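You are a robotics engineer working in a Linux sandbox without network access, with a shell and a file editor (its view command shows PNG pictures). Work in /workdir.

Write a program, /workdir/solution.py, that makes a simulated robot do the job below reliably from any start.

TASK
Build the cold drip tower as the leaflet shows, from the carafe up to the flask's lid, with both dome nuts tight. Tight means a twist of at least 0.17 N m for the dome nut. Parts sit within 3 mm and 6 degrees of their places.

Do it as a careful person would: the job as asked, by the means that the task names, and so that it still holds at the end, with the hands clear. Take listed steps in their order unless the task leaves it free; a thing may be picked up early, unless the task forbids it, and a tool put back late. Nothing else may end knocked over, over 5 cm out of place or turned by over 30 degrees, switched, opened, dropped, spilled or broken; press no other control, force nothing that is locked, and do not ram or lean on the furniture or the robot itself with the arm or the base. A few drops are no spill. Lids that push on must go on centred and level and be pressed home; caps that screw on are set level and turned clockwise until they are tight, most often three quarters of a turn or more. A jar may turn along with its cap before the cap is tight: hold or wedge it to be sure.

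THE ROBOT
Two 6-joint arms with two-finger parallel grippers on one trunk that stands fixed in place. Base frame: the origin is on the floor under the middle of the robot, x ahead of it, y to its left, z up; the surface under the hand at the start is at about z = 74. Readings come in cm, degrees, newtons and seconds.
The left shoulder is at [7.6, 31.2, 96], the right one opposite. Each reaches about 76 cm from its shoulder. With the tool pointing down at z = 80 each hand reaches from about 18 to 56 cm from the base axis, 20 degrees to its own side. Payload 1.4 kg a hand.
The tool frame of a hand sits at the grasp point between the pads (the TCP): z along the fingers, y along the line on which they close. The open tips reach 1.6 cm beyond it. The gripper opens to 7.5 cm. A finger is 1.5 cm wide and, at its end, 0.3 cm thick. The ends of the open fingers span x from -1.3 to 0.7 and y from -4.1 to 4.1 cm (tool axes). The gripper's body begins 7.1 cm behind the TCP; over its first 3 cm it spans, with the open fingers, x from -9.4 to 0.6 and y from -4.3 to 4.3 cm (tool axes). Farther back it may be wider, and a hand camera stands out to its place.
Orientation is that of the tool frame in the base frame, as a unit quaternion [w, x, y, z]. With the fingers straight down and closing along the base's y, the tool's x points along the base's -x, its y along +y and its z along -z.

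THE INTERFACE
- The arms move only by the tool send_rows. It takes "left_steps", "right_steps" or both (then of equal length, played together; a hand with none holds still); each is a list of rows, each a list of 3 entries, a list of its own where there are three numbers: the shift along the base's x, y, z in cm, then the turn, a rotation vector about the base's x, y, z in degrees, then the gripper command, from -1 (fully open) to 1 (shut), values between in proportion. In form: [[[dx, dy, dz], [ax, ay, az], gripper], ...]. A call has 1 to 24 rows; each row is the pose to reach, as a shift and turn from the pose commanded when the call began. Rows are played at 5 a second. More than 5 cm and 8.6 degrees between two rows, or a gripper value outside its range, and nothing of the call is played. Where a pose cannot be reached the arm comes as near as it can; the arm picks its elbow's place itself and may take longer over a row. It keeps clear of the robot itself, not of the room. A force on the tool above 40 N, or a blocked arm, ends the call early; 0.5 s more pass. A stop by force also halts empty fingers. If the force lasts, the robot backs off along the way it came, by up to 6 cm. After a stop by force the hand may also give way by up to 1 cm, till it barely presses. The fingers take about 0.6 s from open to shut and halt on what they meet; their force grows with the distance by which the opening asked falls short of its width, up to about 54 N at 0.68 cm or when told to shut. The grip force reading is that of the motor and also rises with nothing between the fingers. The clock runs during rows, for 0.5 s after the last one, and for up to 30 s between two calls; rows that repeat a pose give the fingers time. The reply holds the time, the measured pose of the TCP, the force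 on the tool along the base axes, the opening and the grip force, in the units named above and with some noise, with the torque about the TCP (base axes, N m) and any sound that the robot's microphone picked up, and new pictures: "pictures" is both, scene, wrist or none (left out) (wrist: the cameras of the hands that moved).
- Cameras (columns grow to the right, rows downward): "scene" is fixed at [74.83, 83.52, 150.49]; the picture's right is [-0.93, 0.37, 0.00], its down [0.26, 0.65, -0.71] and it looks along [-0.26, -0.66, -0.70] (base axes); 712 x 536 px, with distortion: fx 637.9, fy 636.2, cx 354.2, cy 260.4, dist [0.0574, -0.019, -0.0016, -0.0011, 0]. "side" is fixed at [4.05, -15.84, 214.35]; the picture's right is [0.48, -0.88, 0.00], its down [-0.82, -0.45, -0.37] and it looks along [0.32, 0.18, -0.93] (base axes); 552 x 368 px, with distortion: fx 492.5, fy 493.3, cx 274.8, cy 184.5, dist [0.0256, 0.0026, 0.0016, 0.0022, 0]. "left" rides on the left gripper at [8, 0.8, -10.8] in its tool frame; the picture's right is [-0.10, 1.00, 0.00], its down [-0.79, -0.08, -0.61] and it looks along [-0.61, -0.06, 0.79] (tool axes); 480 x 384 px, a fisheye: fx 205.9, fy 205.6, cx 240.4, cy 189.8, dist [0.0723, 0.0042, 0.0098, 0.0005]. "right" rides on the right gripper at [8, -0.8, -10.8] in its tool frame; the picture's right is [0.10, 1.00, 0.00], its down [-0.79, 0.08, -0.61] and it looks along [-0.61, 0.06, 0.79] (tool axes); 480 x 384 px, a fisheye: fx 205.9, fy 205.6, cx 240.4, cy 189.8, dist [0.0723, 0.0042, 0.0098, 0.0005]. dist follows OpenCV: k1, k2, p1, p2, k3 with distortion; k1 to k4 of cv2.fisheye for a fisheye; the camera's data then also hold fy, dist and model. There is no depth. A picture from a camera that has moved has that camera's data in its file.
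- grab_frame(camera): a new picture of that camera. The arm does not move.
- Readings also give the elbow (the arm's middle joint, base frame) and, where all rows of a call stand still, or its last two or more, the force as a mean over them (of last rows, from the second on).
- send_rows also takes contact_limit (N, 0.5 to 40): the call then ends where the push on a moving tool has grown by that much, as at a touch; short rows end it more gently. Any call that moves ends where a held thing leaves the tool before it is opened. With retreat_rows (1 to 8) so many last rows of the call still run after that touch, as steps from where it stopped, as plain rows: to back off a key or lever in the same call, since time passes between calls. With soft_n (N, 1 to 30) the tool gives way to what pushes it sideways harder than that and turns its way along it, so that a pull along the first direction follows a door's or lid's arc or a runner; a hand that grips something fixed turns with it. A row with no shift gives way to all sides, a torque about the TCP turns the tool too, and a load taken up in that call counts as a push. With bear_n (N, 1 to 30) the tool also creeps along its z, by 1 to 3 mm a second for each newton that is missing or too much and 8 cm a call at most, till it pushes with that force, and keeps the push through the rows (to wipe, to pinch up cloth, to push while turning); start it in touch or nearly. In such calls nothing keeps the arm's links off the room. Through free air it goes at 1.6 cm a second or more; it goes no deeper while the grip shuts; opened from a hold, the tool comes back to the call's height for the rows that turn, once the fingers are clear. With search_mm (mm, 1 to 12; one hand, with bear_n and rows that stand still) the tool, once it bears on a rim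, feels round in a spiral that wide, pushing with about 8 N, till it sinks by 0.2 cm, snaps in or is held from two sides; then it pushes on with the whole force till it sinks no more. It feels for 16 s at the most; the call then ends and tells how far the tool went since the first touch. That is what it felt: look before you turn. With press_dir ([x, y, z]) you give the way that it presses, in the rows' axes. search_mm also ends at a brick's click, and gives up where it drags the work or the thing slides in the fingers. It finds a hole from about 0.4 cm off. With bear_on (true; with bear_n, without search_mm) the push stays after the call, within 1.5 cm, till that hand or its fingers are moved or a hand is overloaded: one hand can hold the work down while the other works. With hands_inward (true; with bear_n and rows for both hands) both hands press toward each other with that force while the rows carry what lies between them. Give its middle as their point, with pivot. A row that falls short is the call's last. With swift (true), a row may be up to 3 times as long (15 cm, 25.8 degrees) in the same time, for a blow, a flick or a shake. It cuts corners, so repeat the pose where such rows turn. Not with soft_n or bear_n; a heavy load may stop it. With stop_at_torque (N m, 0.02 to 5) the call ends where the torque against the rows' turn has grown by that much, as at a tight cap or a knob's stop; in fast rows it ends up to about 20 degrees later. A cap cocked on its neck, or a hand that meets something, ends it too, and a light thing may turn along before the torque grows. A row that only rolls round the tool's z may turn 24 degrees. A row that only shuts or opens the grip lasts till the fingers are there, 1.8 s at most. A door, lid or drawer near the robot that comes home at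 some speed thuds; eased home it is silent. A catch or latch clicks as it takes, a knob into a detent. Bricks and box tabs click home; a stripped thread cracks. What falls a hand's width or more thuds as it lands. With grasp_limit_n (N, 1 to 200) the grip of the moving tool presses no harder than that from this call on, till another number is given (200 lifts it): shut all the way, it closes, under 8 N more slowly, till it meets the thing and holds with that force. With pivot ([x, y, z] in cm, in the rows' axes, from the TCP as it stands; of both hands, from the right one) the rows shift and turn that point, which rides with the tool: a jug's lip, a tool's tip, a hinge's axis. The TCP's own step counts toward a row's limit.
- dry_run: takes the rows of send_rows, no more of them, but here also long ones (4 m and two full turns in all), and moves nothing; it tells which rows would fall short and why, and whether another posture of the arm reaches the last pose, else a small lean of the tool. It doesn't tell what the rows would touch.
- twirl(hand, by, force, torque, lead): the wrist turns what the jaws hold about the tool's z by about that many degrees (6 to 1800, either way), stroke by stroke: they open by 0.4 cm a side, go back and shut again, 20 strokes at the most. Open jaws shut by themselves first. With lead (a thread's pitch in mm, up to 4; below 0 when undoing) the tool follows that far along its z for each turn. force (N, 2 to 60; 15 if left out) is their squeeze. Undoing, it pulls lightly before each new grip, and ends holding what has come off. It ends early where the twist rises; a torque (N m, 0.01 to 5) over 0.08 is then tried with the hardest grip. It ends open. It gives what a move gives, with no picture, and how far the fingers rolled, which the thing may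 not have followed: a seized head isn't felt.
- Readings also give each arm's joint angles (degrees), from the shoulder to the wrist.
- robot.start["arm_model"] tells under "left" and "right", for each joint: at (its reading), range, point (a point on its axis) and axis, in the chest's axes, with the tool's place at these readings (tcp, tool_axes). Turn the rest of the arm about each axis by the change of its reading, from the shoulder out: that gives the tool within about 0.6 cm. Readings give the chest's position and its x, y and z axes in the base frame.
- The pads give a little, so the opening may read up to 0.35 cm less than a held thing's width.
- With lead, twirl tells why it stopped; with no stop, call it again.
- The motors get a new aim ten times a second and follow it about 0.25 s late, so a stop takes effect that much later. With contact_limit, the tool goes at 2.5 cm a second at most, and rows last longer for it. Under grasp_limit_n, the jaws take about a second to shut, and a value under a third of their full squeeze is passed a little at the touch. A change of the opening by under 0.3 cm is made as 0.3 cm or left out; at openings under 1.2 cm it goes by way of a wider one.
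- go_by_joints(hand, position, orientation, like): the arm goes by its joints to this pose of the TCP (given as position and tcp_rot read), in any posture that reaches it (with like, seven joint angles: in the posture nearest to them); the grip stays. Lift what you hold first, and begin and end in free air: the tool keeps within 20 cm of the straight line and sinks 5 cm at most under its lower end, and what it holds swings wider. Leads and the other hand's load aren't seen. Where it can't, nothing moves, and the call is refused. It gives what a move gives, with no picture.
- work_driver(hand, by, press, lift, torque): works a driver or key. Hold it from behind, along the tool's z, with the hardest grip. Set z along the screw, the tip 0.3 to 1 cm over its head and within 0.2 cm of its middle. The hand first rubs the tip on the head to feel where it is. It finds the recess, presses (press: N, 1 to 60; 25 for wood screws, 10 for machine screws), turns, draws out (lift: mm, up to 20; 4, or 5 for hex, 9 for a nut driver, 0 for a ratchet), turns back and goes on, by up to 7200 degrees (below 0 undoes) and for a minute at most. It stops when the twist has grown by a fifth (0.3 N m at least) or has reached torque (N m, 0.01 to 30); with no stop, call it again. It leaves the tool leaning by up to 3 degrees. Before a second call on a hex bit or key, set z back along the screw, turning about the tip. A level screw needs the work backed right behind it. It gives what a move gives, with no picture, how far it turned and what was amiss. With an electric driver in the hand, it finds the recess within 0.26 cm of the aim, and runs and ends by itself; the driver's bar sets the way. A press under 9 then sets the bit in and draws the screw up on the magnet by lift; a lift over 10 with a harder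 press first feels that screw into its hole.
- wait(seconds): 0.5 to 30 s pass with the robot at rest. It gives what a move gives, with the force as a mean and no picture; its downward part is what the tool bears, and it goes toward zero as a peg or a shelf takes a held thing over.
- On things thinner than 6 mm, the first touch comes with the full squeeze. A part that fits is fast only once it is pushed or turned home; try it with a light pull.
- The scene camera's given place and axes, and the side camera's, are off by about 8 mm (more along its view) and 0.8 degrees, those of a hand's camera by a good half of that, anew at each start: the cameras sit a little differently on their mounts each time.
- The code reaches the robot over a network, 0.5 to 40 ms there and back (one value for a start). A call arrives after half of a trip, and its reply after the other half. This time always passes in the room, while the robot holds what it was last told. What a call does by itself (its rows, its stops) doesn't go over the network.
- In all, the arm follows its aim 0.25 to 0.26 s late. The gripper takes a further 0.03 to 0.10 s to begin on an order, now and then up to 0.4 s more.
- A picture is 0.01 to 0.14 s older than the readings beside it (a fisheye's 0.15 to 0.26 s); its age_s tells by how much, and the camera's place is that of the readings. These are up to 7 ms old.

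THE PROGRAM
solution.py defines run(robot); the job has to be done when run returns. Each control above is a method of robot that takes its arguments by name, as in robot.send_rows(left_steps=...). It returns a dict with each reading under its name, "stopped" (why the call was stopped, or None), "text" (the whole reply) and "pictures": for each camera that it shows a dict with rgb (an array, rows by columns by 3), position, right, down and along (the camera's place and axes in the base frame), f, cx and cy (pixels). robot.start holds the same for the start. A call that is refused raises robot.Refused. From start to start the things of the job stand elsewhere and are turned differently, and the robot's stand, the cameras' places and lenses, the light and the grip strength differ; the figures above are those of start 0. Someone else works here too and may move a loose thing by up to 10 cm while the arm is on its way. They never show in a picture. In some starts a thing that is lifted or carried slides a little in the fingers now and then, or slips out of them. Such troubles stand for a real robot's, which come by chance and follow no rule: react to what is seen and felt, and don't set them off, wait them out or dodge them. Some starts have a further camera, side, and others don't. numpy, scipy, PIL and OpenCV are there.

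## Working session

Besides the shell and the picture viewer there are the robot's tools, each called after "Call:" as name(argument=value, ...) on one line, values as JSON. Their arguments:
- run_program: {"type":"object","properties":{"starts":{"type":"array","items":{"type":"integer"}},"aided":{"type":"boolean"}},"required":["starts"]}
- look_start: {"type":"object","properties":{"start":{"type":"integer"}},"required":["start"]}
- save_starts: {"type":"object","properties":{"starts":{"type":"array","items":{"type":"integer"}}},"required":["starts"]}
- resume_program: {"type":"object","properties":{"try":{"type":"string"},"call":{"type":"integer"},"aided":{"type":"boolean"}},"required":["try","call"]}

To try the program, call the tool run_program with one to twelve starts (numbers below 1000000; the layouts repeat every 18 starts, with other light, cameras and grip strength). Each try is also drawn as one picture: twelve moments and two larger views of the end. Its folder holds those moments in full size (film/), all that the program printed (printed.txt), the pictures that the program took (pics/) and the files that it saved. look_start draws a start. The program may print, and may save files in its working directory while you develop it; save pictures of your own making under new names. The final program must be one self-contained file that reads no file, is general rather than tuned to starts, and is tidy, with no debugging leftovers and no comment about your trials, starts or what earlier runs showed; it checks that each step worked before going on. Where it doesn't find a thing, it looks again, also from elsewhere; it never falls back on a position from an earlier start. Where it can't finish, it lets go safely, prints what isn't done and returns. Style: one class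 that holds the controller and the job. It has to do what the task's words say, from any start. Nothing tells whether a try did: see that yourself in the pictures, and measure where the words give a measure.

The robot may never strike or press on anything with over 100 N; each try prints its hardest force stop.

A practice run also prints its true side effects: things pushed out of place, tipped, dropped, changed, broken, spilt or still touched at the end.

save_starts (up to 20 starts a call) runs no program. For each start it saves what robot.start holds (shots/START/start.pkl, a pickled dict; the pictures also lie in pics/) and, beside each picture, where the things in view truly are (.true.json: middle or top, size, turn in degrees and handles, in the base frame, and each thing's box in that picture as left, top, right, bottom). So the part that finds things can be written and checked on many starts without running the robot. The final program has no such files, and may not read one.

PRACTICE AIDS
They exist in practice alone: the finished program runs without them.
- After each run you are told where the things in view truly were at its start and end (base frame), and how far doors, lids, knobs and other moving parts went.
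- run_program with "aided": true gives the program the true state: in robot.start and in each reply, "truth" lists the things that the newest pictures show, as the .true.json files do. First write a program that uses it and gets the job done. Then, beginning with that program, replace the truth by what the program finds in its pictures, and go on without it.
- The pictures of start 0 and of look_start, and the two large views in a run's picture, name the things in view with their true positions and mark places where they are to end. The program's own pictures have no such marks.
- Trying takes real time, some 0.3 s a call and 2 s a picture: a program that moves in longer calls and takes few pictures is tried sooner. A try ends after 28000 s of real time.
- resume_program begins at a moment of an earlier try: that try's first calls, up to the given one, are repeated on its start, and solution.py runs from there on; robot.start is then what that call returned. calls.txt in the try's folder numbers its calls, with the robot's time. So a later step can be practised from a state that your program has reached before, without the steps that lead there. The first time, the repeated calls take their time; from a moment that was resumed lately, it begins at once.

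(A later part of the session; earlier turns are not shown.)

```bash
cd /workdir; cat dev/job.py | sed -n 1,400p
```

```text
from geo import *
from arm import *
from shapes import *
from vision import *
from plan import *

# ---------------------------------------------------------------- the job

SAG = 0.2
SLIDE_LEAD = np.array([2, 2, 0, 0, 0, 9])
NUT_TORQUE = 0.17

# Each arm's errors: six joint offsets, a constant twist, and a twist that wanders as the arm moves.
ARM_ERRORS = {'left': slice(0, 18), 'right': slice(18, 36)}
WANDER = np.array([0.14, 0.14, 0.14, 0.45, 0.45, 0.45])
ARM_SPREAD = np.concatenate([[0.5, 0.4, 0.4, 2.2, 1.6, 2.8], [0.25, 0.35, 0.45, 0.7, 0.7, 0.7], WANDER])
CLEAR_SHARE, SURE_SHARE, FOUND_SHARE, ABSENT_SHARE = 0.8, 0.66, 0.55, 0.42
FIND_QUALITY, TRAY_QUALITY = 0.58, 0.48
SLIP = np.diag([0.4, 0.4, 0.4, 6, 6, 4]) ** 2

# The loose parts on each tray; those that look alike are told apart together.
LAID_OUT = {'left': [['flask', 'beaker', 'carafe'], ['dish', 'collar', 'filter'], ['seal'], ['lid']],
            'right': [['shelf', 'shelf'], ['spacer', 'spacer', 'valve', 'nut', 'nut']]}
KIT = LAID_OUT['right'] + LAID_OUT['left']

# Where both hands look from at first: ahead, aside, turned outward, leaned.
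LOOKOUTS = ((33, 23, -12, 22), (26, 26, -5, 10), (36, 28, 10, 30), (38, 18, -20, 35))

# How steeply and from how far a camera looks down on the table, and how high its hand keeps over it.
OVERVIEW = Record(dips=(56, 48, 63, 40, 70), distances=(37, 43, 50, 57), height=18)
CLOSE_UP = Record(dips=(42, 50, 58, 66), distances=(27, 32, 38, 46, 55), height=13)

# Where a hand waits: ahead, aside, up, turned outward, leaned.
RESTS = ((32, 28, 104, 10, 25), (29, 42, 104, 25, 25), (36, 36, 116, 10, 48))


def spread_of(across, height, lean, spin=0.0):
    return np.diag(np.array([across, across, height, lean, lean, spin]) ** 2)


def spread_for(thing, across, height, lean, spin=0.0):
    """The same with the lean and the spin taken about a thing's own axes; a round one's spin is of no account."""
    R = np.eye(6)
    R[3:, 3:] = thing.T[:3, :3]
    return R @ spread_of(across, height, lean, 0 if thing.shape.round else spin) @ R.T


def wandering(side):
    return np.arange(ARM_ERRORS[side].stop - 6, ARM_ERRORS[side].stop)


def both_ways(R):
    return np.kron(np.eye(2), R)


class TowerBuilder:
    """Builds the cold drip tower. A Kalman filter over the arms' errors and the things' poses joins all that the hand
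    cameras see; every move is planned round the things as the filter has them."""

    def __init__(self, robot):
        self.robot = robot
        self.reply = robot.start
        self.random = np.random.default_rng(1)
        self.command = {side: self.reading(side) for side in SIDES}
        self.fingers = {side: -1.0 for side in SIDES}
        self.errors = np.zeros(36)
        self.P = np.diag(np.tile(ARM_SPREAD, 2) ** 2)
        self.mount = {}
        self.cast = {side: np.zeros(2) for side in SIDES}
        self.things, self.trays, self.tower, self.holders, self.refuted = [], [], [], [], []
        self.room, self.ridges = ROBOT, ridges_of([], [])
        self.lift, self.spare = 1.0, 1.0

    # ------------------------------------------------------------ what is where

    def reading(self, side):
        w, x, y, z = self.reply[side + '_tcp_rot']
        return pose(Rotation.from_quat([x, y, z, w]).as_matrix(), self.reply[side + '_position'])

    def gap(self, side):
        return float(np.clip(self.reply[side + '_finger_gap'], 0, OPEN))

    def arm_rate(self, side, T):
        """How the filter's errors twist the true tool away from a reading T."""
        H = np.zeros((6, len(self.P)))
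        H[:, ARM_ERRORS[side]] = error_rates(side, T)
        return H

    def tool(self, side):
        T = self.reading(side)
        return twisted(T, self.arm_rate(side, T)[:, :36] @ self.errors)

    def aim(self, side, goal):
        """The reading at which the tool is truly at the goal."""
        T = goal
        for _ in range(2):
            T = twisted(goal, -self.arm_rate(side, T)[:, :36] @ self.errors)
        return T

    def tool_rate(self, side, point):
        T = self.reading(side)
        return lever(point - T[:3, 3]) @ self.arm_rate(side, T)

    def thing_rate(self, thing):
        H = np.zeros((6, len(self.P)))
        H[:, thing.slot] = np.eye(6)
        if thing.holder:
            H = both_ways(self.tool(thing.holder)[:3, :3]) @ H + self.tool_rate(thing.holder, thing.T[:3, 3])
        return H

    def held(self, side):
        return next((thing for thing in self.things if thing.holder == side), None)

    def follow_hands(self):
        for thing in self.things:
            if thing.holder:
                thing.T = self.tool(thing.holder) @ thing.grip

    def admit(self, thing, spread):
        size = len(self.P)
        thing.slot = slice(size, size + 6)
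        self.P = np.pad(self.P, (0, 6))
        self.P[thing.slot, thing.slot] = spread
        (self.trays if thing.name == 'tray' else self.things).append(thing)

    def loosen(self, thing, spread):
        """Allows for a thing having moved by itself."""
        R = both_ways(self.tool(thing.holder)[:3, :3].T if thing.holder else np.eye(3))
        self.P[thing.slot, thing.slot] += R @ spread @ R.T

    def loosen_tower(self, across, spin):
        H = np.zeros((len(self.P), 6))
        for thing in self.tower:
            H[thing.slot] = lever(thing.T[:3, 3] - self.tower[0].T[:3, 3])
        self.P += H @ spread_of(across, 0, 0, spin) @ H.T

    def hand_over(self, thing, side):
        """From now on the thing rides with this hand, or with none."""
        H = self.thing_rate(thing)
        if side:
            H = both_ways(self.tool(side)[:3, :3].T) @ (H - self.tool_rate(side, thing.T[:3, 3]))
        F = np.eye(len(self.P))
        F[thing.slot] = H
        self.P = F @ self.P @ F.T
        thing.holder, thing.grip = side, inverse(self.tool(side)) @ thing.T if side else None

    def correct(self, H, information, evidence):
        PH = self.P @ H.T
        gain = PH @ np.linalg.inv(np.eye(len(H)) + information @ H @ PH)
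        change = gain @ evidence
        self.P -= gain @ information @ PH.T
        self.P = (self.P + self.P.T) / 2
        self.errors += change[:36]
        for thing in self.things + self.trays:
            if thing.holder:
                thing.grip = twisted(thing.grip, change[thing.slot])
            else:
                thing.T = twisted(thing.T, change[thing.slot])
        self.follow_hands()

    def constrain(self, H, miss, spread):
        """Takes in that the twists H should make up for this miss, give or take the spread."""
        information = np.diag(np.asarray(spread, float) ** -2)
        self.correct(H, information, information @ miss)

    def wander(self, side, before):
        twist = twist_between(before, self.reading(side))
        if norm(twist[:3]) + norm(twist[3:]) / 3 < 0.03:
            return
        keep = np.exp(-norm(twist[:3]) / 20 - norm(twist[3:]) / 60) * np.repeat([0.9, 0.97], 3)
        index = wandering(side)
        self.errors[index] *= keep
        self.P[index] *= keep[:, None]
        self.P[:, index] *= keep
        self.P[index, index] += WANDER ** 2 * (1 - keep ** 2)

    # ------------------------------------------------------------ looking

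    def view(self, side):
        picture = self.robot.grab_frame(camera=side)['pictures'][side]
        self.mount.setdefault(side, inverse(self.reading(side)) @ camera_pose(picture))
        view = make_view(picture, self.tool(side) @ self.mount[side], self.cast[side])
        view.side = side
        return view

    def hand(self, side):
        return Record(T=self.tool(side), shape=hand_shape(side, round(self.gap(side), 1)))

    def blockers(self, thing):
        return [other for other in self.things if other is not thing] + [self.hand(side) for side in SIDES]

    def squash(self, thing):
        """The rubber seal gets narrower between the fingers."""
        if thing.name != 'seal' or not thing.holder:
            return np.eye(4)
        across = thing.grip[1, :3]
        return pose(np.eye(3) - max(1 - (self.gap(thing.holder) + 0.1) / thing.how.width, 0) * np.outer(across, across))

    def slipped(self, view, thing, window):
        """The best fit of a held thing that may have slid down in the fingers and tipped about the line on which they close."""
        tool = self.tool(thing.holder)
        poses = [raised(about(apply(tool, FINGERTIP), angle * tool[:3, 1]) @ thing.T, -drop)
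                 for angle, drop in itertools.product((0,) if thing.name == 'nut' else (0, 12, -12, 24, -24, -36), (0, 0.5, 1.0))]
        if thing.how.inside:
            poses += [thing.T @ pose(yaw(angle)) for angle in (-24, -16, -8, 8, 16, 24)]
            poses += [shifted(thing.T, toward(angle) - 0.5 * UP) for angle in range(0, 360, 60)]
        fits = [fit_thing(view, body(thing.name, T), window, self.blockers(thing), self.squash(thing)) for T in poses]
        return max(filter(None, fits), key=lambda fit: fit.share * fit.count ** 0.15, default=None)

    def sight(self, view, thing, window=None, absent=ABSENT_SHARE, seen_at=None):
        """Fits a thing to a picture and takes in the result. True if it is there, False if not, None if out of sight."""
        if any(within(thing, other) for other in self.things):
            return None
        H = self.thing_rate(thing) - self.tool_rate(view.side, thing.T[:3, 3])
        expected = H @ self.P @ H.T
        leeway = spread_for(thing, 0.12, 0.1, 5 / thing.shape.size, 5 / thing.shape.size)
        start = thing if seen_at is None else body(thing.name, seen_at)
        result = fit_thing(view, start, expected + leeway if window is None else window, self.blockers(thing), self.squash(thing))
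        if thing.holder == view.side and result and result.share < CLEAR_SHARE:
            other = self.slipped(view, thing, expected + SLIP / 3)
            if other and other.share > max(result.share + 0.12, SURE_SHARE) and other.count > 0.6 * result.count:
                thing.T, thing.grip = other.T, inverse(self.tool(view.side)) @ other.T
                self.loosen(thing, SLIP)
                H = self.thing_rate(thing) - self.tool_rate(view.side, thing.T[:3, 3])
                expected = H @ self.P @ H.T
                result = fit_thing(view, thing, leeway, self.blockers(thing), self.squash(thing))
        thing.share = result.share if result else 0.0
        if thing.share < FOUND_SHARE:
            return False if result and result.count > 30 and result.share < absent else None
        if thing.holder and result.share < SURE_SHARE and pose_distance(thing.T, result.T) > 0.8:
            return None
        ray = middle_of(thing) - view.eye[:3, 3]
        noise = spread_of(0.001 * norm(ray), 0.001 * norm(ray), 1.5 / thing.shape.size, 1.5 / thing.shape.size)
        noise[:3, :3] += np.outer(ray, ray) * 0.004 ** 2
        soften = np.linalg.inv(np.eye(6) + result.information @ noise)
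        information = soften @ result.information
        evidence = soften @ result.evidence + information @ twist_between(thing.T, start.T)
        gains = [evidence @ S @ np.linalg.solve(np.eye(6) + information @ S, evidence) for S in (expected, expected + 9 * leeway)]
        if window is None and gains[1] - gains[0] > 20:
            if result.share < SURE_SHARE:
                return None
            self.loosen(thing, 4 * leeway)
        self.correct(H, information, evidence)
        view.eye = self.tool(view.side) @ self.mount[view.side]
        return True

    def relocate(self, view, landmarks):
        """Catches a hand that has strayed farther than the filter allows for, by the outlines of these things taken together."""
        origin = pose(None, self.tool(view.side)[:3, 3])
        outlines = [carried(inverse(origin) @ thing.T, seen_outline(view, thing, self.blockers(thing), 4.5)) for thing in landmarks]
        outline = [np.concatenate(column) for column in zip(*outlines)]
        near = outline and fit(view, origin, np.diag(WANDER ** 2), lambda T: outline)
        if near and near.count > 40 and near.share < CLEAR_SHARE:
            far = fit(view, origin, np.diag((3.5 * WANDER) ** 2), lambda T: outline)
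            if far and far.share > max(near.share + 0.1, SURE_SHARE):
                stray, index = twist_between(far.T, origin), wandering(view.side)
                self.errors[index] += stray
                self.P[index, index] += WANDER ** 2 + stray ** 2 / 4
                self.follow_hands()
                view.eye = self.tool(view.side) @ self.mount[view.side]

    def look(self, side, *things, without=None):
        """Takes a picture, finds the camera's place from the things round it, and notes whether these things are seen."""
        view = self.view(side)

        def prominence(thing):
            ray = middle_of(thing) - view.eye[:3, 3]
            return min(thing.shape.size, 7) / max(norm(ray), 12) * (unit(ray) @ view.eye[:3, 2] > 0.45)

        landmarks = [t for t in self.things if not t.holder and not among(t, (*things, without)) and prominence(t) > 0.09]
        landmarks = sorted(landmarks, key=prominence, reverse=True)[:4]
        self.relocate(view, landmarks)
        for thing in landmarks:
            seen = self.sight(view, thing)
            thing.doubted = thing.doubted if seen is None else not seen
        view.seen = [self.sight(view, thing) for thing in things]
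        return view

    def missing(self, names):
        """Those of these names, each as often as it is listed, for which no thing is known."""
        known = [thing.name for thing in self.things]
        return [name for k, name in enumerate(names) if names[:k + 1].count(name) > known.count(name)]

    def floor_under(self, name, points):
        """The height of the table, the tray or the base on which a thing of this name would stand at these points."""
        heights = np.full(points.shape[:-1], TABLE)
        for thing in self.trays + self.tower[:1] if name not in ('tray', 'base') else []:
            heights = np.where(beyond(thing, points) < 0, TABLE + (TRAY_FLOOR if thing.name == 'tray' else BASE_TOP), heights)
        return heights

    def standing(self, thing, rest, tumbled):
        """Sets a thing down on what lies under it, and gives how well that fixes its pose."""
        if thing.name == 'shelf':
            return spread_of(3, 0.8, 9, 10)
        floor = float(self.floor_under(thing.name, middle_of(thing)))
        thing.T = pose(turn(swing(thing.T[:3, :3] @ rest[2, :3], UP)) @ thing.T[:3, :3], [*thing.T[:2, 3], floor + rest[2, 3]])
        if not thing.shape.round:
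            return spread_of(3, 0.03, 0.1, 10)
        if tumbled or min(abs(beyond(tray, thing.T[:3, 3])) for tray in self.trays) < thing.shape.radius:
            return spread_for(thing, 3, 0.3, 6)
        return spread_of(3, 0.05, 0.4)

    def camera_doubt(self, view, point):
        """How far from standing on the table a thing at this point may seem, for all that is known of the camera's pose."""
        ray, M = point - view.eye[:3, 3], np.diag([0.0, 0, 0, 1, 1, 0])
        M[:3, 2] = ray / min(ray[2], -0.3 * norm(ray))
        H = M @ self.tool_rate(view.side, point)
        return H @ self.P @ H.T

    def candidates(self, view, name, centre, reach, tumbled):
        """The places round a point of the table where a picture may show a thing of this name, each with its quality."""
        blockers, size = self.blockers(None), SHAPES[name].size
        step = 0.55 if size < 8 else 1.0 if name != 'tray' else 1.5
        spread = (0.8, 0.6, 8, 4) if name == 'shelf' else (0.33, 0.3, 5) if tumbled else (0.6 * step, 0.2, 1.5, 4)
        cells = table_cells(centre[:2] - reach, centre[:2] + reach, step)
        cells[:, 2] = self.floor_under(name, cells)
        free = [depth_in(solid.planes, cells + UP) > 0 for solid in self.room]
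        if size < 8:
            free += [np.linalg.norm((cells - middle_of(thing))[:, :2], axis=1) > thing.shape.radius for thing in self.things if thing.shape.round]
            free += [cells[:, 0] > known_table(self.trays)[0][0] + 2]
        rests = all_rests(name) if tumbled else upright_rests(name)
        for _, T, rest in scan(view, name, rests, cells[np.all(free, 0)], step, covered(view, blockers)):
            near = spread_for(body(name, T), *spread)
            window = near + self.camera_doubt(view, T[:3, 3])
            result = fit_thing(view, body(name, T), window, blockers)
            if result is not None and result.share > ABSENT_SHARE:
                result = fit_thing(view, body(name, result.T), window / 2, blockers)
            if result is not None and result.count > 12 + size:
                thing = body(name, result.T)
                quality = result.share * (0.4 + 0.6 * result.tint) * result.count / (result.count + 2) - 0.03 * fallen(thing)
                quality -= 0.1 * any(name == other.name and norm(middle_of(thing) - middle_of(other)) < 1.2 for other in self.refuted)
                if not any(overlap(thing, other) for other in self.things):
                    yield Record(thing=thing, quality=quality, extent=result.extent, rest=rest, window=near / 4)

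    def find(self, view, names, centre, reach, least=FIND_QUALITY, tumbled=False):
        """Searches a picture for things of these names, and admits the set of them that explains it best."""
        options = {name: [option for option in self.candidates(view, name, centre, reach, tumbled) if option.quality > least] for name in set(names)}
        eye = view.eye
        clashes = {(id(a), id(b)) for a, b in itertools.product(sum(options.values(), []), repeat=2)
                   if overlap(a.thing, b.thing) or hidden(eye[:3, 3], middle_of(a.thing)[None], [b.thing])[0]}

        def worth(chosen):
            return sum((option.quality - least) * option.extent ** 0.4 for option in chosen)

        choices = [[]]
        for name in names:
            choices += [chosen + [a] for chosen in choices for a in options[name]
                        if not any({(id(a), id(b)), (id(b), id(a))} & clashes for b in chosen)]
            choices = sorted(choices, key=worth)[-2000:]
        for option in choices[-1]:
            thing = option.thing
            thing.T = seen_at = view.eye @ inverse(eye) @ thing.T
            self.admit(thing, self.standing(thing, option.rest, tumbled))
            if not self.sight(view, thing, option.window, seen_at=seen_at):
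                self.forget(thing)
            thing.doubted = tumbled or option.quality < SURE_SHARE and thing.shape.size < 15

    def take_stock(self, view, centre, reach, groups, **options):
        """Forgets the loose parts that a picture shows to have left their places, and searches it for all that are missing.

        Where one of several that look alike is missing, those of the others that are not beyond doubt are told apart anew."""
        unsure = []
        for thing in [thing for thing in self.things if not thing.holder and not among(thing, self.tower)]:
            seen = self.sight(view, thing, absent=FOUND_SHARE) if norm(thing.T[:2, 3] - centre[:2]) < reach else None
            unsure += [thing] * bool(seen and (thing.doubted or thing.share < CLEAR_SHARE or not self.holders))
            if seen is False:
                self.forget(thing)
        for group in filter(self.missing, groups):
            for thing in unsure:
                if thing.name in group and len(set(group)) > 1 and np.abs(thing.T[:2, 3] - centre[:2]).max() < reach - 3:
                    self.forget(thing)
            self.find(view, self.missing(group), centre, reach, **options)

    def forget(self, thing):
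        self.things, self.trays = ([other for other in kept if other is not thing] for kept in (self.things, self.trays))

    # ------------------------------------------------------------ moving

    def take(self, reply):
        before = {side: self.reading(side) for side in SIDES}
        self.reply = {**self.reply, **reply}
        for side in SIDES:
            self.wander(side, before[side])
        self.follow_hands()

    def lag(self, side):
        return twist_between(self.reading(side), self.command[side])

    def play(self, paths, **options):
        """Sends each hand along its commanded poses. Tells why it was cut short, if it was."""
        count = max(map(len, paths.values()))
        for first in range(0, count, 24):
            rows, lags = {}, {side: self.lag(side) for side in paths}
            for side, path in paths.items():
                chunk = (path + path[-1:] * count)[first:min(first + 24, count)]
                twists = [twist_between(self.command[side], T).tolist() for T in chunk]
                rows[side + '_steps'] = [[twist[:3], twist[3:], self.fingers[side]] for twist in twists]
                self.command[side] = chunk[-1]
            reply = self.robot.send_rows(**rows, **options)
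            self.take(reply)
```

```bash
cd /workdir; cat dev/job.py | sed -n 400,790p
```

```text
            self.take(reply)
            cut = reply['stopped'] or next((key for key in reply if 'out of reach' in key), None)
            self.spare = np.clip(self.spare + (1 if cut and not reply['stopped'] else -0.2), 1, 4)
            if cut:
                for side in paths:
                    self.command[side] = twisted(self.reading(side), lags[side] * (not reply['stopped']))
                return cut
        return None

    def drive(self, paths, **options):
        cut = self.play(paths, **options)
        if cut:
            raise RuntimeError(cut)

    def follow(self, side, rows):
        """Takes a hand along these commanded poses, as nearly as its joints allow, and comes to rest."""
        rows = steps_through([self.command[side]] + [reachable(side, T, self.spare) for T in rows], 4.9, 8.5)
        self.drive({side: rows + rows[-1:]})

    def glide(self, side, goals, strides):
        """Moves through true poses of the tool in straight legs."""
        self.follow(side, eased_steps([self.command[side]] + [self.aim(side, T) for T in goals], strides))

    def approach(self, side, goal, lead=None, stride=0.8):
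        """Goes to a true pose nearby. The command keeps its present lead over the soft joints, or takes this one."""
        target = twisted(self.aim(side, goal), self.lag(side) if lead is None else lead)
        self.follow(side, steps_between(self.command[side], target, stride, 3))

    def settle(self, side, goal, across, height):
        for _ in range(3):
            miss = twist_between(self.tool(side), goal)
            if norm(miss[:2]) > across or abs(miss[2]) > height or norm(miss[3:]) > 1.5:
                self.approach(side, goal)

    def wiggle(self, side, goal, lead, push, radius):
        """Bears down at a pose with this force and circles round it."""
        centre = twisted(self.aim(side, goal), lead + give(side, goal, -push * UP))
        swell = radius * np.array([0, 0.6, 1, 1, 1, 1, 1, 1, 0.8, 0.6, 0.3, 0])
        self.follow(side, steps_between(self.command[side], centre, 0.5, 3) + [shifted(centre, r * toward(70 * k)) for k, r in enumerate(swell)])

    def set_fingers(self, side, gap, **options):
        self.fingers[side] = float(np.clip(1 - 2 * gap / OPEN, -1, 1))
        self.play({side: [self.command[side]]}, **options)

    def scene(self, *balls):
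        errors = {side: self.errors[ARM_ERRORS[side]] for side in SIDES}
        return Record(balls=np.vstack([self.ridges, *balls]), room=self.room, errors=errors)

    def obstacles(self, side, *ignored):
        """All that this hand must keep off; without a side, the arms are left out."""
        balls = balls_of([t for t in self.things if not among(t, ignored) and not (side and t.holder == side)])
        return self.scene(balls, *[arm_balls(other, self.tool(other), self.gap(other)) for other in SIDES if side and other != side])

    def go(self, side, goal, gap, needed, stop_outside=False):
        """Takes the hand, and what it holds, to a pose by a route with this much room, if there is one; an empty hand takes
        this gap on the way. Into and out of narrow places it goes straight and slowly; it may stop before the last of them."""
        scene, load = self.obstacles(side), self.held(side)
        gaps = {self.gap(side), self.gap(side) if gap is None else gap}

        def room_at(T, widths=gaps):
            found = [clearances(side, T, width, scene, load) for width in widths]
            return min(room.min() for room, _ in found), found[0][1]

        start = self.tool(side)
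        first, last = way_out(start, lambda T: room_at(T, [self.gap(side)]), needed), way_out(goal, room_at, needed)
        route = find_route(first, last, room_at, needed, self.random)
        if route is None:
            return False
        legs = [(T, 2.2 if needed < ROUTE_GAP else 3.6 if load else 4.8) for T in route]
        legs += [(goal, 2.2)] * (pose_distance(last, goal) > 0 and not stop_outside)
        if pose_distance(start, first) > 0 and gap is not None:
            self.glide(side, [first], 2.2)
        elif pose_distance(start, first) > 0:
            legs.insert(0, (first, 2.2))
        if gap is not None:
            self.fingers[side] = 1 - 2 * gap / OPEN
        self.glide(side, *zip(*legs))
        return True

    def travel(self, side, goal, gap=None, stop_outside=False):
        """Goes to a pose with right of way: where no roomy route leads there, the other hand withdraws."""
        if not self.go(side, goal, gap, ROUTE_GAP, stop_outside):
            self.rest(OTHER[side], self.scene(arm_balls(side, goal, OPEN), self.obstacles(OTHER[side]).balls))
            if not any(self.go(side, goal, gap, needed, stop_outside) for needed in (ROUTE_GAP, TIGHT_GAP)):
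                raise RuntimeError(f'the {side} hand finds no free way')

    def rest(self, side, scene):
        """Takes a hand back to its own side, well away from what is in the scene."""
        places = [pose(tool_axes(azimuth * OUTWARD[side], tilt), [x, y * OUTWARD[side], z]) for x, y, z, azimuth, tilt in RESTS]
        places.sort(key=lambda T: -min(clearances(side, T, self.gap(side), scene)[0].min(), 2 * ROUTE_GAP))
        if not any(self.go(side, T, None, needed) for T, needed in itertools.product(places[:2], (ROUTE_GAP, TIGHT_GAP))):
            raise RuntimeError(f'the {side} hand finds no way back')

    def clear_of(self, side, T, scene):
        gaps, margin = clearances(side, T, self.gap(side), scene)
        return gaps.min() > ROUTE_GAP and margin > 2 * MARGIN_NEEDED

    def make_way(self, side, poses):
        """Takes the other hand out of the way of these poses."""
        scene = self.scene(*[arm_balls(side, T, OPEN) for T in poses])
        if clearances(OTHER[side], self.tool(OTHER[side]), self.gap(OTHER[side]), scene)[0].min() < ROUTE_GAP:
            self.rest(OTHER[side], scene)

    def viewpoint(self, side, spot, swerve, dip, distance, aside=0):
        """The pose from which a camera sees a spot past its fingers, looking so far round from the arm's line and down."""
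        bearing = heading(spot - SHOULDERS[side]) + swerve
        axes = tool_axes(bearing + aside, 73 - 0.93 * dip)
        eye = spot - distance * unit(toward(bearing) - np.tan(np.radians(dip)) * UP)
        return pose(axes, eye - axes @ self.mount[side][:3, 3])

    def survey_from(self, side, spot, swerve, how=OVERVIEW, thing=None):
        """Looks down on a part of the table, or a thing there, from above all that may stand there unseen, and past the robot's own stand."""
        side = OTHER[side] if self.held(side) else side
        scene, others = self.obstacles(None), [other for other in self.things if thing and other is not thing]
        ways = itertools.product((0, 15, -15, 30, -30), how.dips, how.distances)
        poses = [self.viewpoint(side, spot, swerve + more, dip, distance) for more, dip, distance in ways]
        for T in sorted(poses, key=lambda T: hidden(apply(T, self.mount[side][:3, 3]), spot[None], others)[0]):
            if T[2, 3] > TABLE + how.height and (T @ self.mount[side])[0, 3] > STAND_FRONT - 2.5 and self.clear_of(side, T, scene):
                self.make_way(side, [T])
                self.travel(side, T, OPEN)
                return self.look(side, without=thing)
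        return None

    def search(self, spot, view=None):
        """Looks for the missing parts, upright or fallen: round this spot first, then all over the table, and from more than one side."""
        if view:
            self.take_stock(view, spot, 16, KIT, tumbled=True)
        spots = [spot] + [thing.T[:3, 3] for thing in self.trays + self.tower[:1]]
        for (swerve, leniency), spot in itertools.product(((0, 0), (35, 0.07), (-35, 0.11)), spots):
            if not self.missing(sum(KIT, [])):
                return
            view = self.survey_from(nearer_side(spot), np.append(spot[:2], TABLE), swerve)
            if view:
                self.take_stock(view, spot, 28, KIT, least=FIND_QUALITY - leniency, tumbled=True)
        if self.missing(sum(KIT, [])):
            raise RuntimeError('cannot find: ' + ', '.join(self.missing(sum(KIT, []))))

    def watch(self, side, poses, spot, radius):
        """Posts the other hand where its camera sees a spot from the side, while this one works at these poses."""
        watcher, worker = OTHER[side], Record(T=poses[0], shape=hand_shape(side, round(self.gap(side), 1)))
        fixed = [thing for thing in self.things if not thing.holder]
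        scene = self.scene(balls_of(fixed), *[arm_balls(side, T, OPEN) for T in poses + [self.tool(side)]])
        first = unit(spot - apply(poses[0], self.mount[side][:3, 3]))

        def merit(T):
            eye = apply(T, self.mount[watcher][:3, 3])
            ray = unit(spot - eye)
            return norm(np.cross(ray, first)) * 22 / max(norm(spot - eye), 22) * (0.7 + 0.3 * min(-ray[2] / 0.3, 1))

        def openness(T):
            camera = T @ self.mount[watcher]
            across = unit(np.cross(spot - camera[:3, 3], UP))
            points = np.array([spot + radius * a * across + b * UP for a in (-1.1, 1.1) for b in (-0.5, 0.5, 1.5)])
            own = Record(T=T, shape=hand_shape(watcher, round(self.gap(watcher), 1)))
            framed = unit(points - camera[:3, 3]) @ camera[:3, 2] > 0.72
            return 0.2 + 0.8 * np.mean(framed & ~hidden(camera[:3, 3], points, fixed + [worker, own]))

        here = self.tool(watcher)
        posts = [(1.3 * merit(here) * openness(here), here) if self.clear_of(watcher, here, scene) else (0, None)]
        candidates = [self.viewpoint(watcher, spot, *how)
                      for how in itertools.product(range(-75, 76, 15), (8, 20, 32), (21, 25, 30, 36), (-25, 0, 25))]
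        for value, T in sorted(((merit(T), T) for T in candidates), key=lambda pair: -pair[0]):
            if value > max(worth for worth, _ in posts) and self.clear_of(watcher, T, scene):
                posts.append((value * openness(T), T))
        for _, T in sorted(posts, key=lambda pair: -pair[0])[:3]:
            if T is here or T is not None and self.go(watcher, T, None, ROUTE_GAP):
                return
        self.make_way(side, poses)

    # ------------------------------------------------------------ picking up

    def close_on(self, side, thing, how, grasp):
        """Comes down on a thing from the standoff, by what the camera shows, and takes it."""
        self.loosen(thing, spread_for(thing, 0.15, 0, 0, 1))
        thing.doubted = True
        if not self.look(side, thing).seen[0]:
            raise RuntimeError(f'the {thing.name} is not where it was')
        self.settle(side, standoff(thing, thing.T @ grasp), 0.3, 0.3 if thing.holder else 1.0)
        self.approach(side, 0.8 * thing.T @ grasp + 0.2 * standoff(thing, thing.T @ grasp), stride=1.2)
        if self.look(side, thing).seen[0] is False:
            raise RuntimeError(f'the {thing.name} has moved')
        self.settle(side, thing.T @ grasp, 0.15, 0.12)
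        self.set_fingers(side, how.width + 1.5 if how.inside else 0, grasp_limit_n=how.squeeze)
        if how is HANDLING['shelf'] and self.gap(side) > DEEP_GAP:
            self.set_fingers(side, how.opened)
            self.approach(side, shifted(self.tool(side), -0.35 * thing.T[:3, 2]))
            self.set_fingers(side, how.width + 1.5)
        self.drive({side: [self.command[side]] * 2})
        if abs(self.gap(side) - how.width) > (1.4 if thing.name == 'seal' else 0.8):
            self.set_fingers(side, how.opened)
            raise RuntimeError(f'the fingers missed the {thing.name}')
        thing.how, thing.width = how, self.gap(side)
        self.hand_over(thing, side)
        self.loosen(thing, spread_for(thing, 0.2, 0.15, 2.5) if thing.shape.round else spread_for(thing, 0.3, 0.25, 5, 3))

    def pick(self, plan):
        side, thing, how, grasp = plan.side, plan.thing, plan.how, plan.grasp
        self.make_way(side, [thing.T @ grasp, raised(thing.T @ grasp, 8)])
        self.travel(side, standoff(thing, thing.T @ grasp), how.opened)
        self.close_on(side, thing, how, grasp)
        self.glide(side, [raised(self.tool(side), 4.5)], 1.5)
        seen = self.look(side, thing).seen[0]
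        if seen is False or seen is None and not thing.shape.round or not self.holding(side):
            self.glide(side, [raised(self.tool(side), -4.3)], 1.5)
            self.let_go(side, thing)
            raise RuntimeError(f'the {thing.name} is not in the hand as it should be')
        thing.doubted = False

    def pass_over(self, thing, meeting):
        """Holds a part up to the other hand, which takes it in the way that its step calls for."""
        giver, taker, held, how = thing.holder, OTHER[thing.holder], thing.how, HANDLING[thing.name]
        self.make_way(giver, [meeting.place @ inverse(thing.grip)])
        self.travel(giver, meeting.place @ inverse(thing.grip))
        if not any(self.go(taker, parting(standoff(thing, thing.T @ meeting.grasp)), how.opened, needed) for needed in (ROUTE_GAP, TIGHT_GAP)):
            raise RuntimeError(f'the {taker} hand finds no way to the {thing.name}')
        for side in SIDES:
            self.P[wandering(side), wandering(side)] += (3 * WANDER) ** 2
        try:
            self.inspect(giver, thing)
            self.glide(taker, [standoff(thing, thing.T @ meeting.grasp)], 1.5)
            self.close_on(taker, thing, how, meeting.grasp)
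        finally:
            if thing.holder == giver and pose_distance(self.tool(taker), thing.T @ meeting.grasp) < 9:
                above = standoff(thing, thing.T @ meeting.grasp)
                self.glide(taker, [above, parting(above)], 1.5)
        self.open_fingers(giver, held.released)
        self.glide(giver, [parting(self.tool(giver))], 1.5)
        thing.doubted = self.look(taker, thing).seen[0] is False

    def holding(self, side):
        """Whether the fingers still stand as they did on what they took."""
        thing = self.held(side)
        if thing.how.inside:
            return self.gap(side) < thing.how.width + 1.1
        return abs(self.gap(side) - thing.width) < (1.0 if thing.name == 'seal' else 0.6)

    def spots(self, thing):
        return spots_for(thing, [other for other in self.things if other is not thing], self.trays, self.holders)

    def plan_roundabout(self, thing, options, sides, step, to_beat):
        """The better of setting a part down on the way and of passing it to the other hand, if either beats this comfort."""
        scene = self.obstacles(None, thing)
        plans = [plan_relay(options, self.spots(thing), sides, step, scene)]
        awkward = [option for option in options if option.how.depth or option.how is SHELF_END]
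        if awkward and (plans[0].worst < 0.7 or awkward[0].how.depth):
            plans.append(plan_pass(awkward[:16], sides, step, scene))
        best = max(plans, key=lambda plan: plan.worst + 0.3 * (plan is not plans[0] and thing.shape.round))
        return best if best.worst > max(to_beat, 0) else None

    def plan_from_table(self, step):
        """The best way to take a part for this step: straight to its place, or else in a roundabout way."""
        spare = [(thing, self.obstacles(None, thing)) for thing in self.things if thing.name == step.name and not among(thing, self.tower)]
        sides = sides_for(step, spare[0][1])
        plan = max((plan_transfer(grasps_on(thing, [HANDLING[step.name]] * (not fallen(thing)), sides, scene), step, scene)
                    for thing, scene in spare), key=lambda plan: plan.score)
        for thing, scene in spare:
            if plan.worst < 0.7:
                options = grasps_on(thing, makeshifts(thing), SIDES, self.obstacles(None) if fallen(thing) else scene)
                plan = self.plan_roundabout(thing, options, sides, step, plan.worst + 0.15) or plan
        return plan

    def plan_from_hand(self, thing, step):
        """The same for a part that is held, as it now sits in the fingers."""
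        side, scene = thing.holder, self.obstacles(None, thing)
        sides, proper = sides_for(step, scene), thing.how is HANDLING[step.name]
        shaky = thing.how.depth or thing.name == 'shelf' and self.gap(side) > DEEP_GAP + 0.25
        option = Record(thing=thing, how=thing.how, side=side, grasp=inverse(thing.grip), picking=3.0, dislike=0.0)
        plan = plan_transfer([option] * (side in sides), step, scene)
        if shaky or plan.worst < (0.2 if proper else 0.7):
            plan = self.plan_roundabout(thing, [option], sides, step, 0 if shaky else plan.worst + 0.15) or plan
        return plan

    def rake(self):
        """Draws a shelf that lies too far off onto the ribs. False if there is none that can be drawn."""
        for shelf in [thing for thing in self.things if thing.name == 'shelf' and not among(thing, self.tower)]:
            rake = plan_rake(shelf, self.trays[1], self.obstacles(None, shelf))
            if rake:
                grasp = inverse(shelf.T) @ rake.T
                self.make_way(rake.side, [rake.T, shifted(rake.T, rake.pull)])
                self.travel(rake.side, raised(rake.T, 3.5), 0)
                shelf.doubted = True
                if self.look(rake.side, shelf).seen[0]:
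                    self.settle(rake.side, shelf.T @ grasp, 0.4, 0.2)
                    self.approach(rake.side, shifted(shelf.T @ grasp, rake.pull), stride=0.6)
                    self.glide(rake.side, [shifted(self.tool(rake.side), 3.5 * UP - unit(rake.pull))], 1.5)
                    shelf.T = shifted(shelf.T, rake.pull - unit(rake.pull))
                self.find_again(shelf)
                return True
        return False

    def fetch(self, step):
        """Gets the part for a step into a hand that can finish the step, and gives it."""
        for _ in range(9):
            thing = self.held('left') or self.held('right')
            plan = self.plan_from_hand(thing, step) if thing else self.plan_from_table(step)
            if plan.worst < 0.35 and not thing and step.name == 'shelf' and self.rake():
                continue
            if plan.worst <= 0 and not thing:
                break
            if plan.worst <= 0:
                self.put_down(thing)
            elif not thing:
                self.pick(plan)
            elif plan.aside:
                self.stand(thing, plan.aside)
            elif plan.meeting:
                self.pass_over(thing, plan.meeting)
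            else:
                return thing
        for thing in self.things:
            thing.doubted |= thing.name == step.name and not among(thing, self.tower)
        raise RuntimeError(f'no hand can take the {step.name} to its place')

    def bring(self, thing, step):
        """Carries a held part to above the place of a step. Gives the tool's poses from there down to the place and away."""
        side = thing.holder
        score, T = seat_pose(side, thing, thing.how, thing.grip, step, self.obstacles(None, thing))
        if score < 0:
            raise RuntimeError(f'the {thing.name} cannot be brought to its place')
        poses = [hovering(step, T, height) for height in (step.entry, step.entry + 3, 0)] + leaving(thing, thing.how, T)
        self.make_way(side, poses)
        self.travel(side, hovering(step, T, step.entry + 2), stop_outside=True)
        return poses

    def put_down(self, thing):
        """Gets rid of a held part that can't be brought to its place, on the spot where that can be done best."""
        side, scene = thing.holder, self.obstacles(None, thing)
        steps = steps_aside(thing.name, self.spots(thing)[:30], (0, 12, -12, 24, -24))
        scores = [min(seat_pose(side, thing, thing.how, thing.grip, step, scene)[0], 1) for step in steps]
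        if max(scores, default=-1) < 0:
            raise RuntimeError(f'there is no place to put the {thing.name} down')
        self.stand(thing, steps[np.argmax(scores)])

    def stand(self, thing, step):
        """Stands a held part on a free spot."""
        side = thing.holder
        self.bring(thing, step)
        for height in (3.5, 1.0, 0.4, -0.15):
            self.look(side, thing)
            self.check_grip(side, thing, step)
            self.approach(side, self.above(thing, step, height), stride=0.5 if height < 1 else 1.0)
        self.let_go(side, thing)
        thing.T = twisted(thing.T, self.misfit(thing, step.support.T))
        self.loosen(thing, spread_for(thing, 0.5, 0.2, 3, 4))
        thing.doubted = not self.look(side, thing).seen[0]

    # ------------------------------------------------------------ putting in place

    def misfit(self, thing, place):
        """The twist, about the thing's origin, that takes it to a place."""
        twist = twist_between(thing.T, place)
        twist[3:] = swing(thing.T[:3, 2], place[:3, 2])
        if not thing.shape.round:
            twist[5] = wrap(heading(place[:3, 0]) - heading(thing.T[:3, 0]), 180)
        return twist

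    def height(self, thing, step):
        return thing.T[2, 3] - place_of(step)[2, 3]

    def above(self, thing, step, height):
        """The tool's pose that has a held thing so high over its place."""
        return hovering(step, twisted(thing.T, self.misfit(thing, place_of(step))) @ inverse(thing.grip), height)

    def check_grip(self, side, thing, step):
        """Makes sure that a thing is still held, and in a way in which it can be put in its place."""
        if not self.holding(side):
            raise RuntimeError(f'the {thing.name} has left the fingers')
        stations = [(self.above(thing, step, height), self.gap(side)) for height in (step.entry + 2, step.entry, step.short)]
        if ease(side, stations, self.obstacles(None, thing)) < -0.3 or norm(twist_between(self.tool(side), stations[0][0])[3:]) > 16:
            raise RuntimeError(f'the {thing.name} has turned in the fingers')

    def inspect(self, side, thing, *supports):
        """Looks at a thing, and at what it goes on, with both cameras."""
        if thing.holder and not self.holding(side):
            raise RuntimeError(f'the {thing.name} has left the fingers')
        seen = list(zip(*(self.look(camera, *supports, thing).seen for camera in (side, OTHER[side]))))
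        for one, results in zip((*supports, thing), seen):
            if False in results and True not in results:
                one.doubted = True
                raise RuntimeError(f'the {one.name} is not to be seen where it should be')

    def seat(self, side, thing, step):
        poses = self.bring(thing, step)
        self.watch(side, poses, place_of(step)[:3, 3] + step.entry * UP, thing.shape.radius if thing.shape.round else 7)
        self.loosen(thing, spread_for(thing, 0.15, 0.15, 2, 1.5))
        self.inspect(side, thing, step.support)
        for attempt in range(3):
            self.line_up(side, thing, step)
            lead = self.lag(side)
            if self.sink(side, thing, step, lead):
                if thing.how.press:
```

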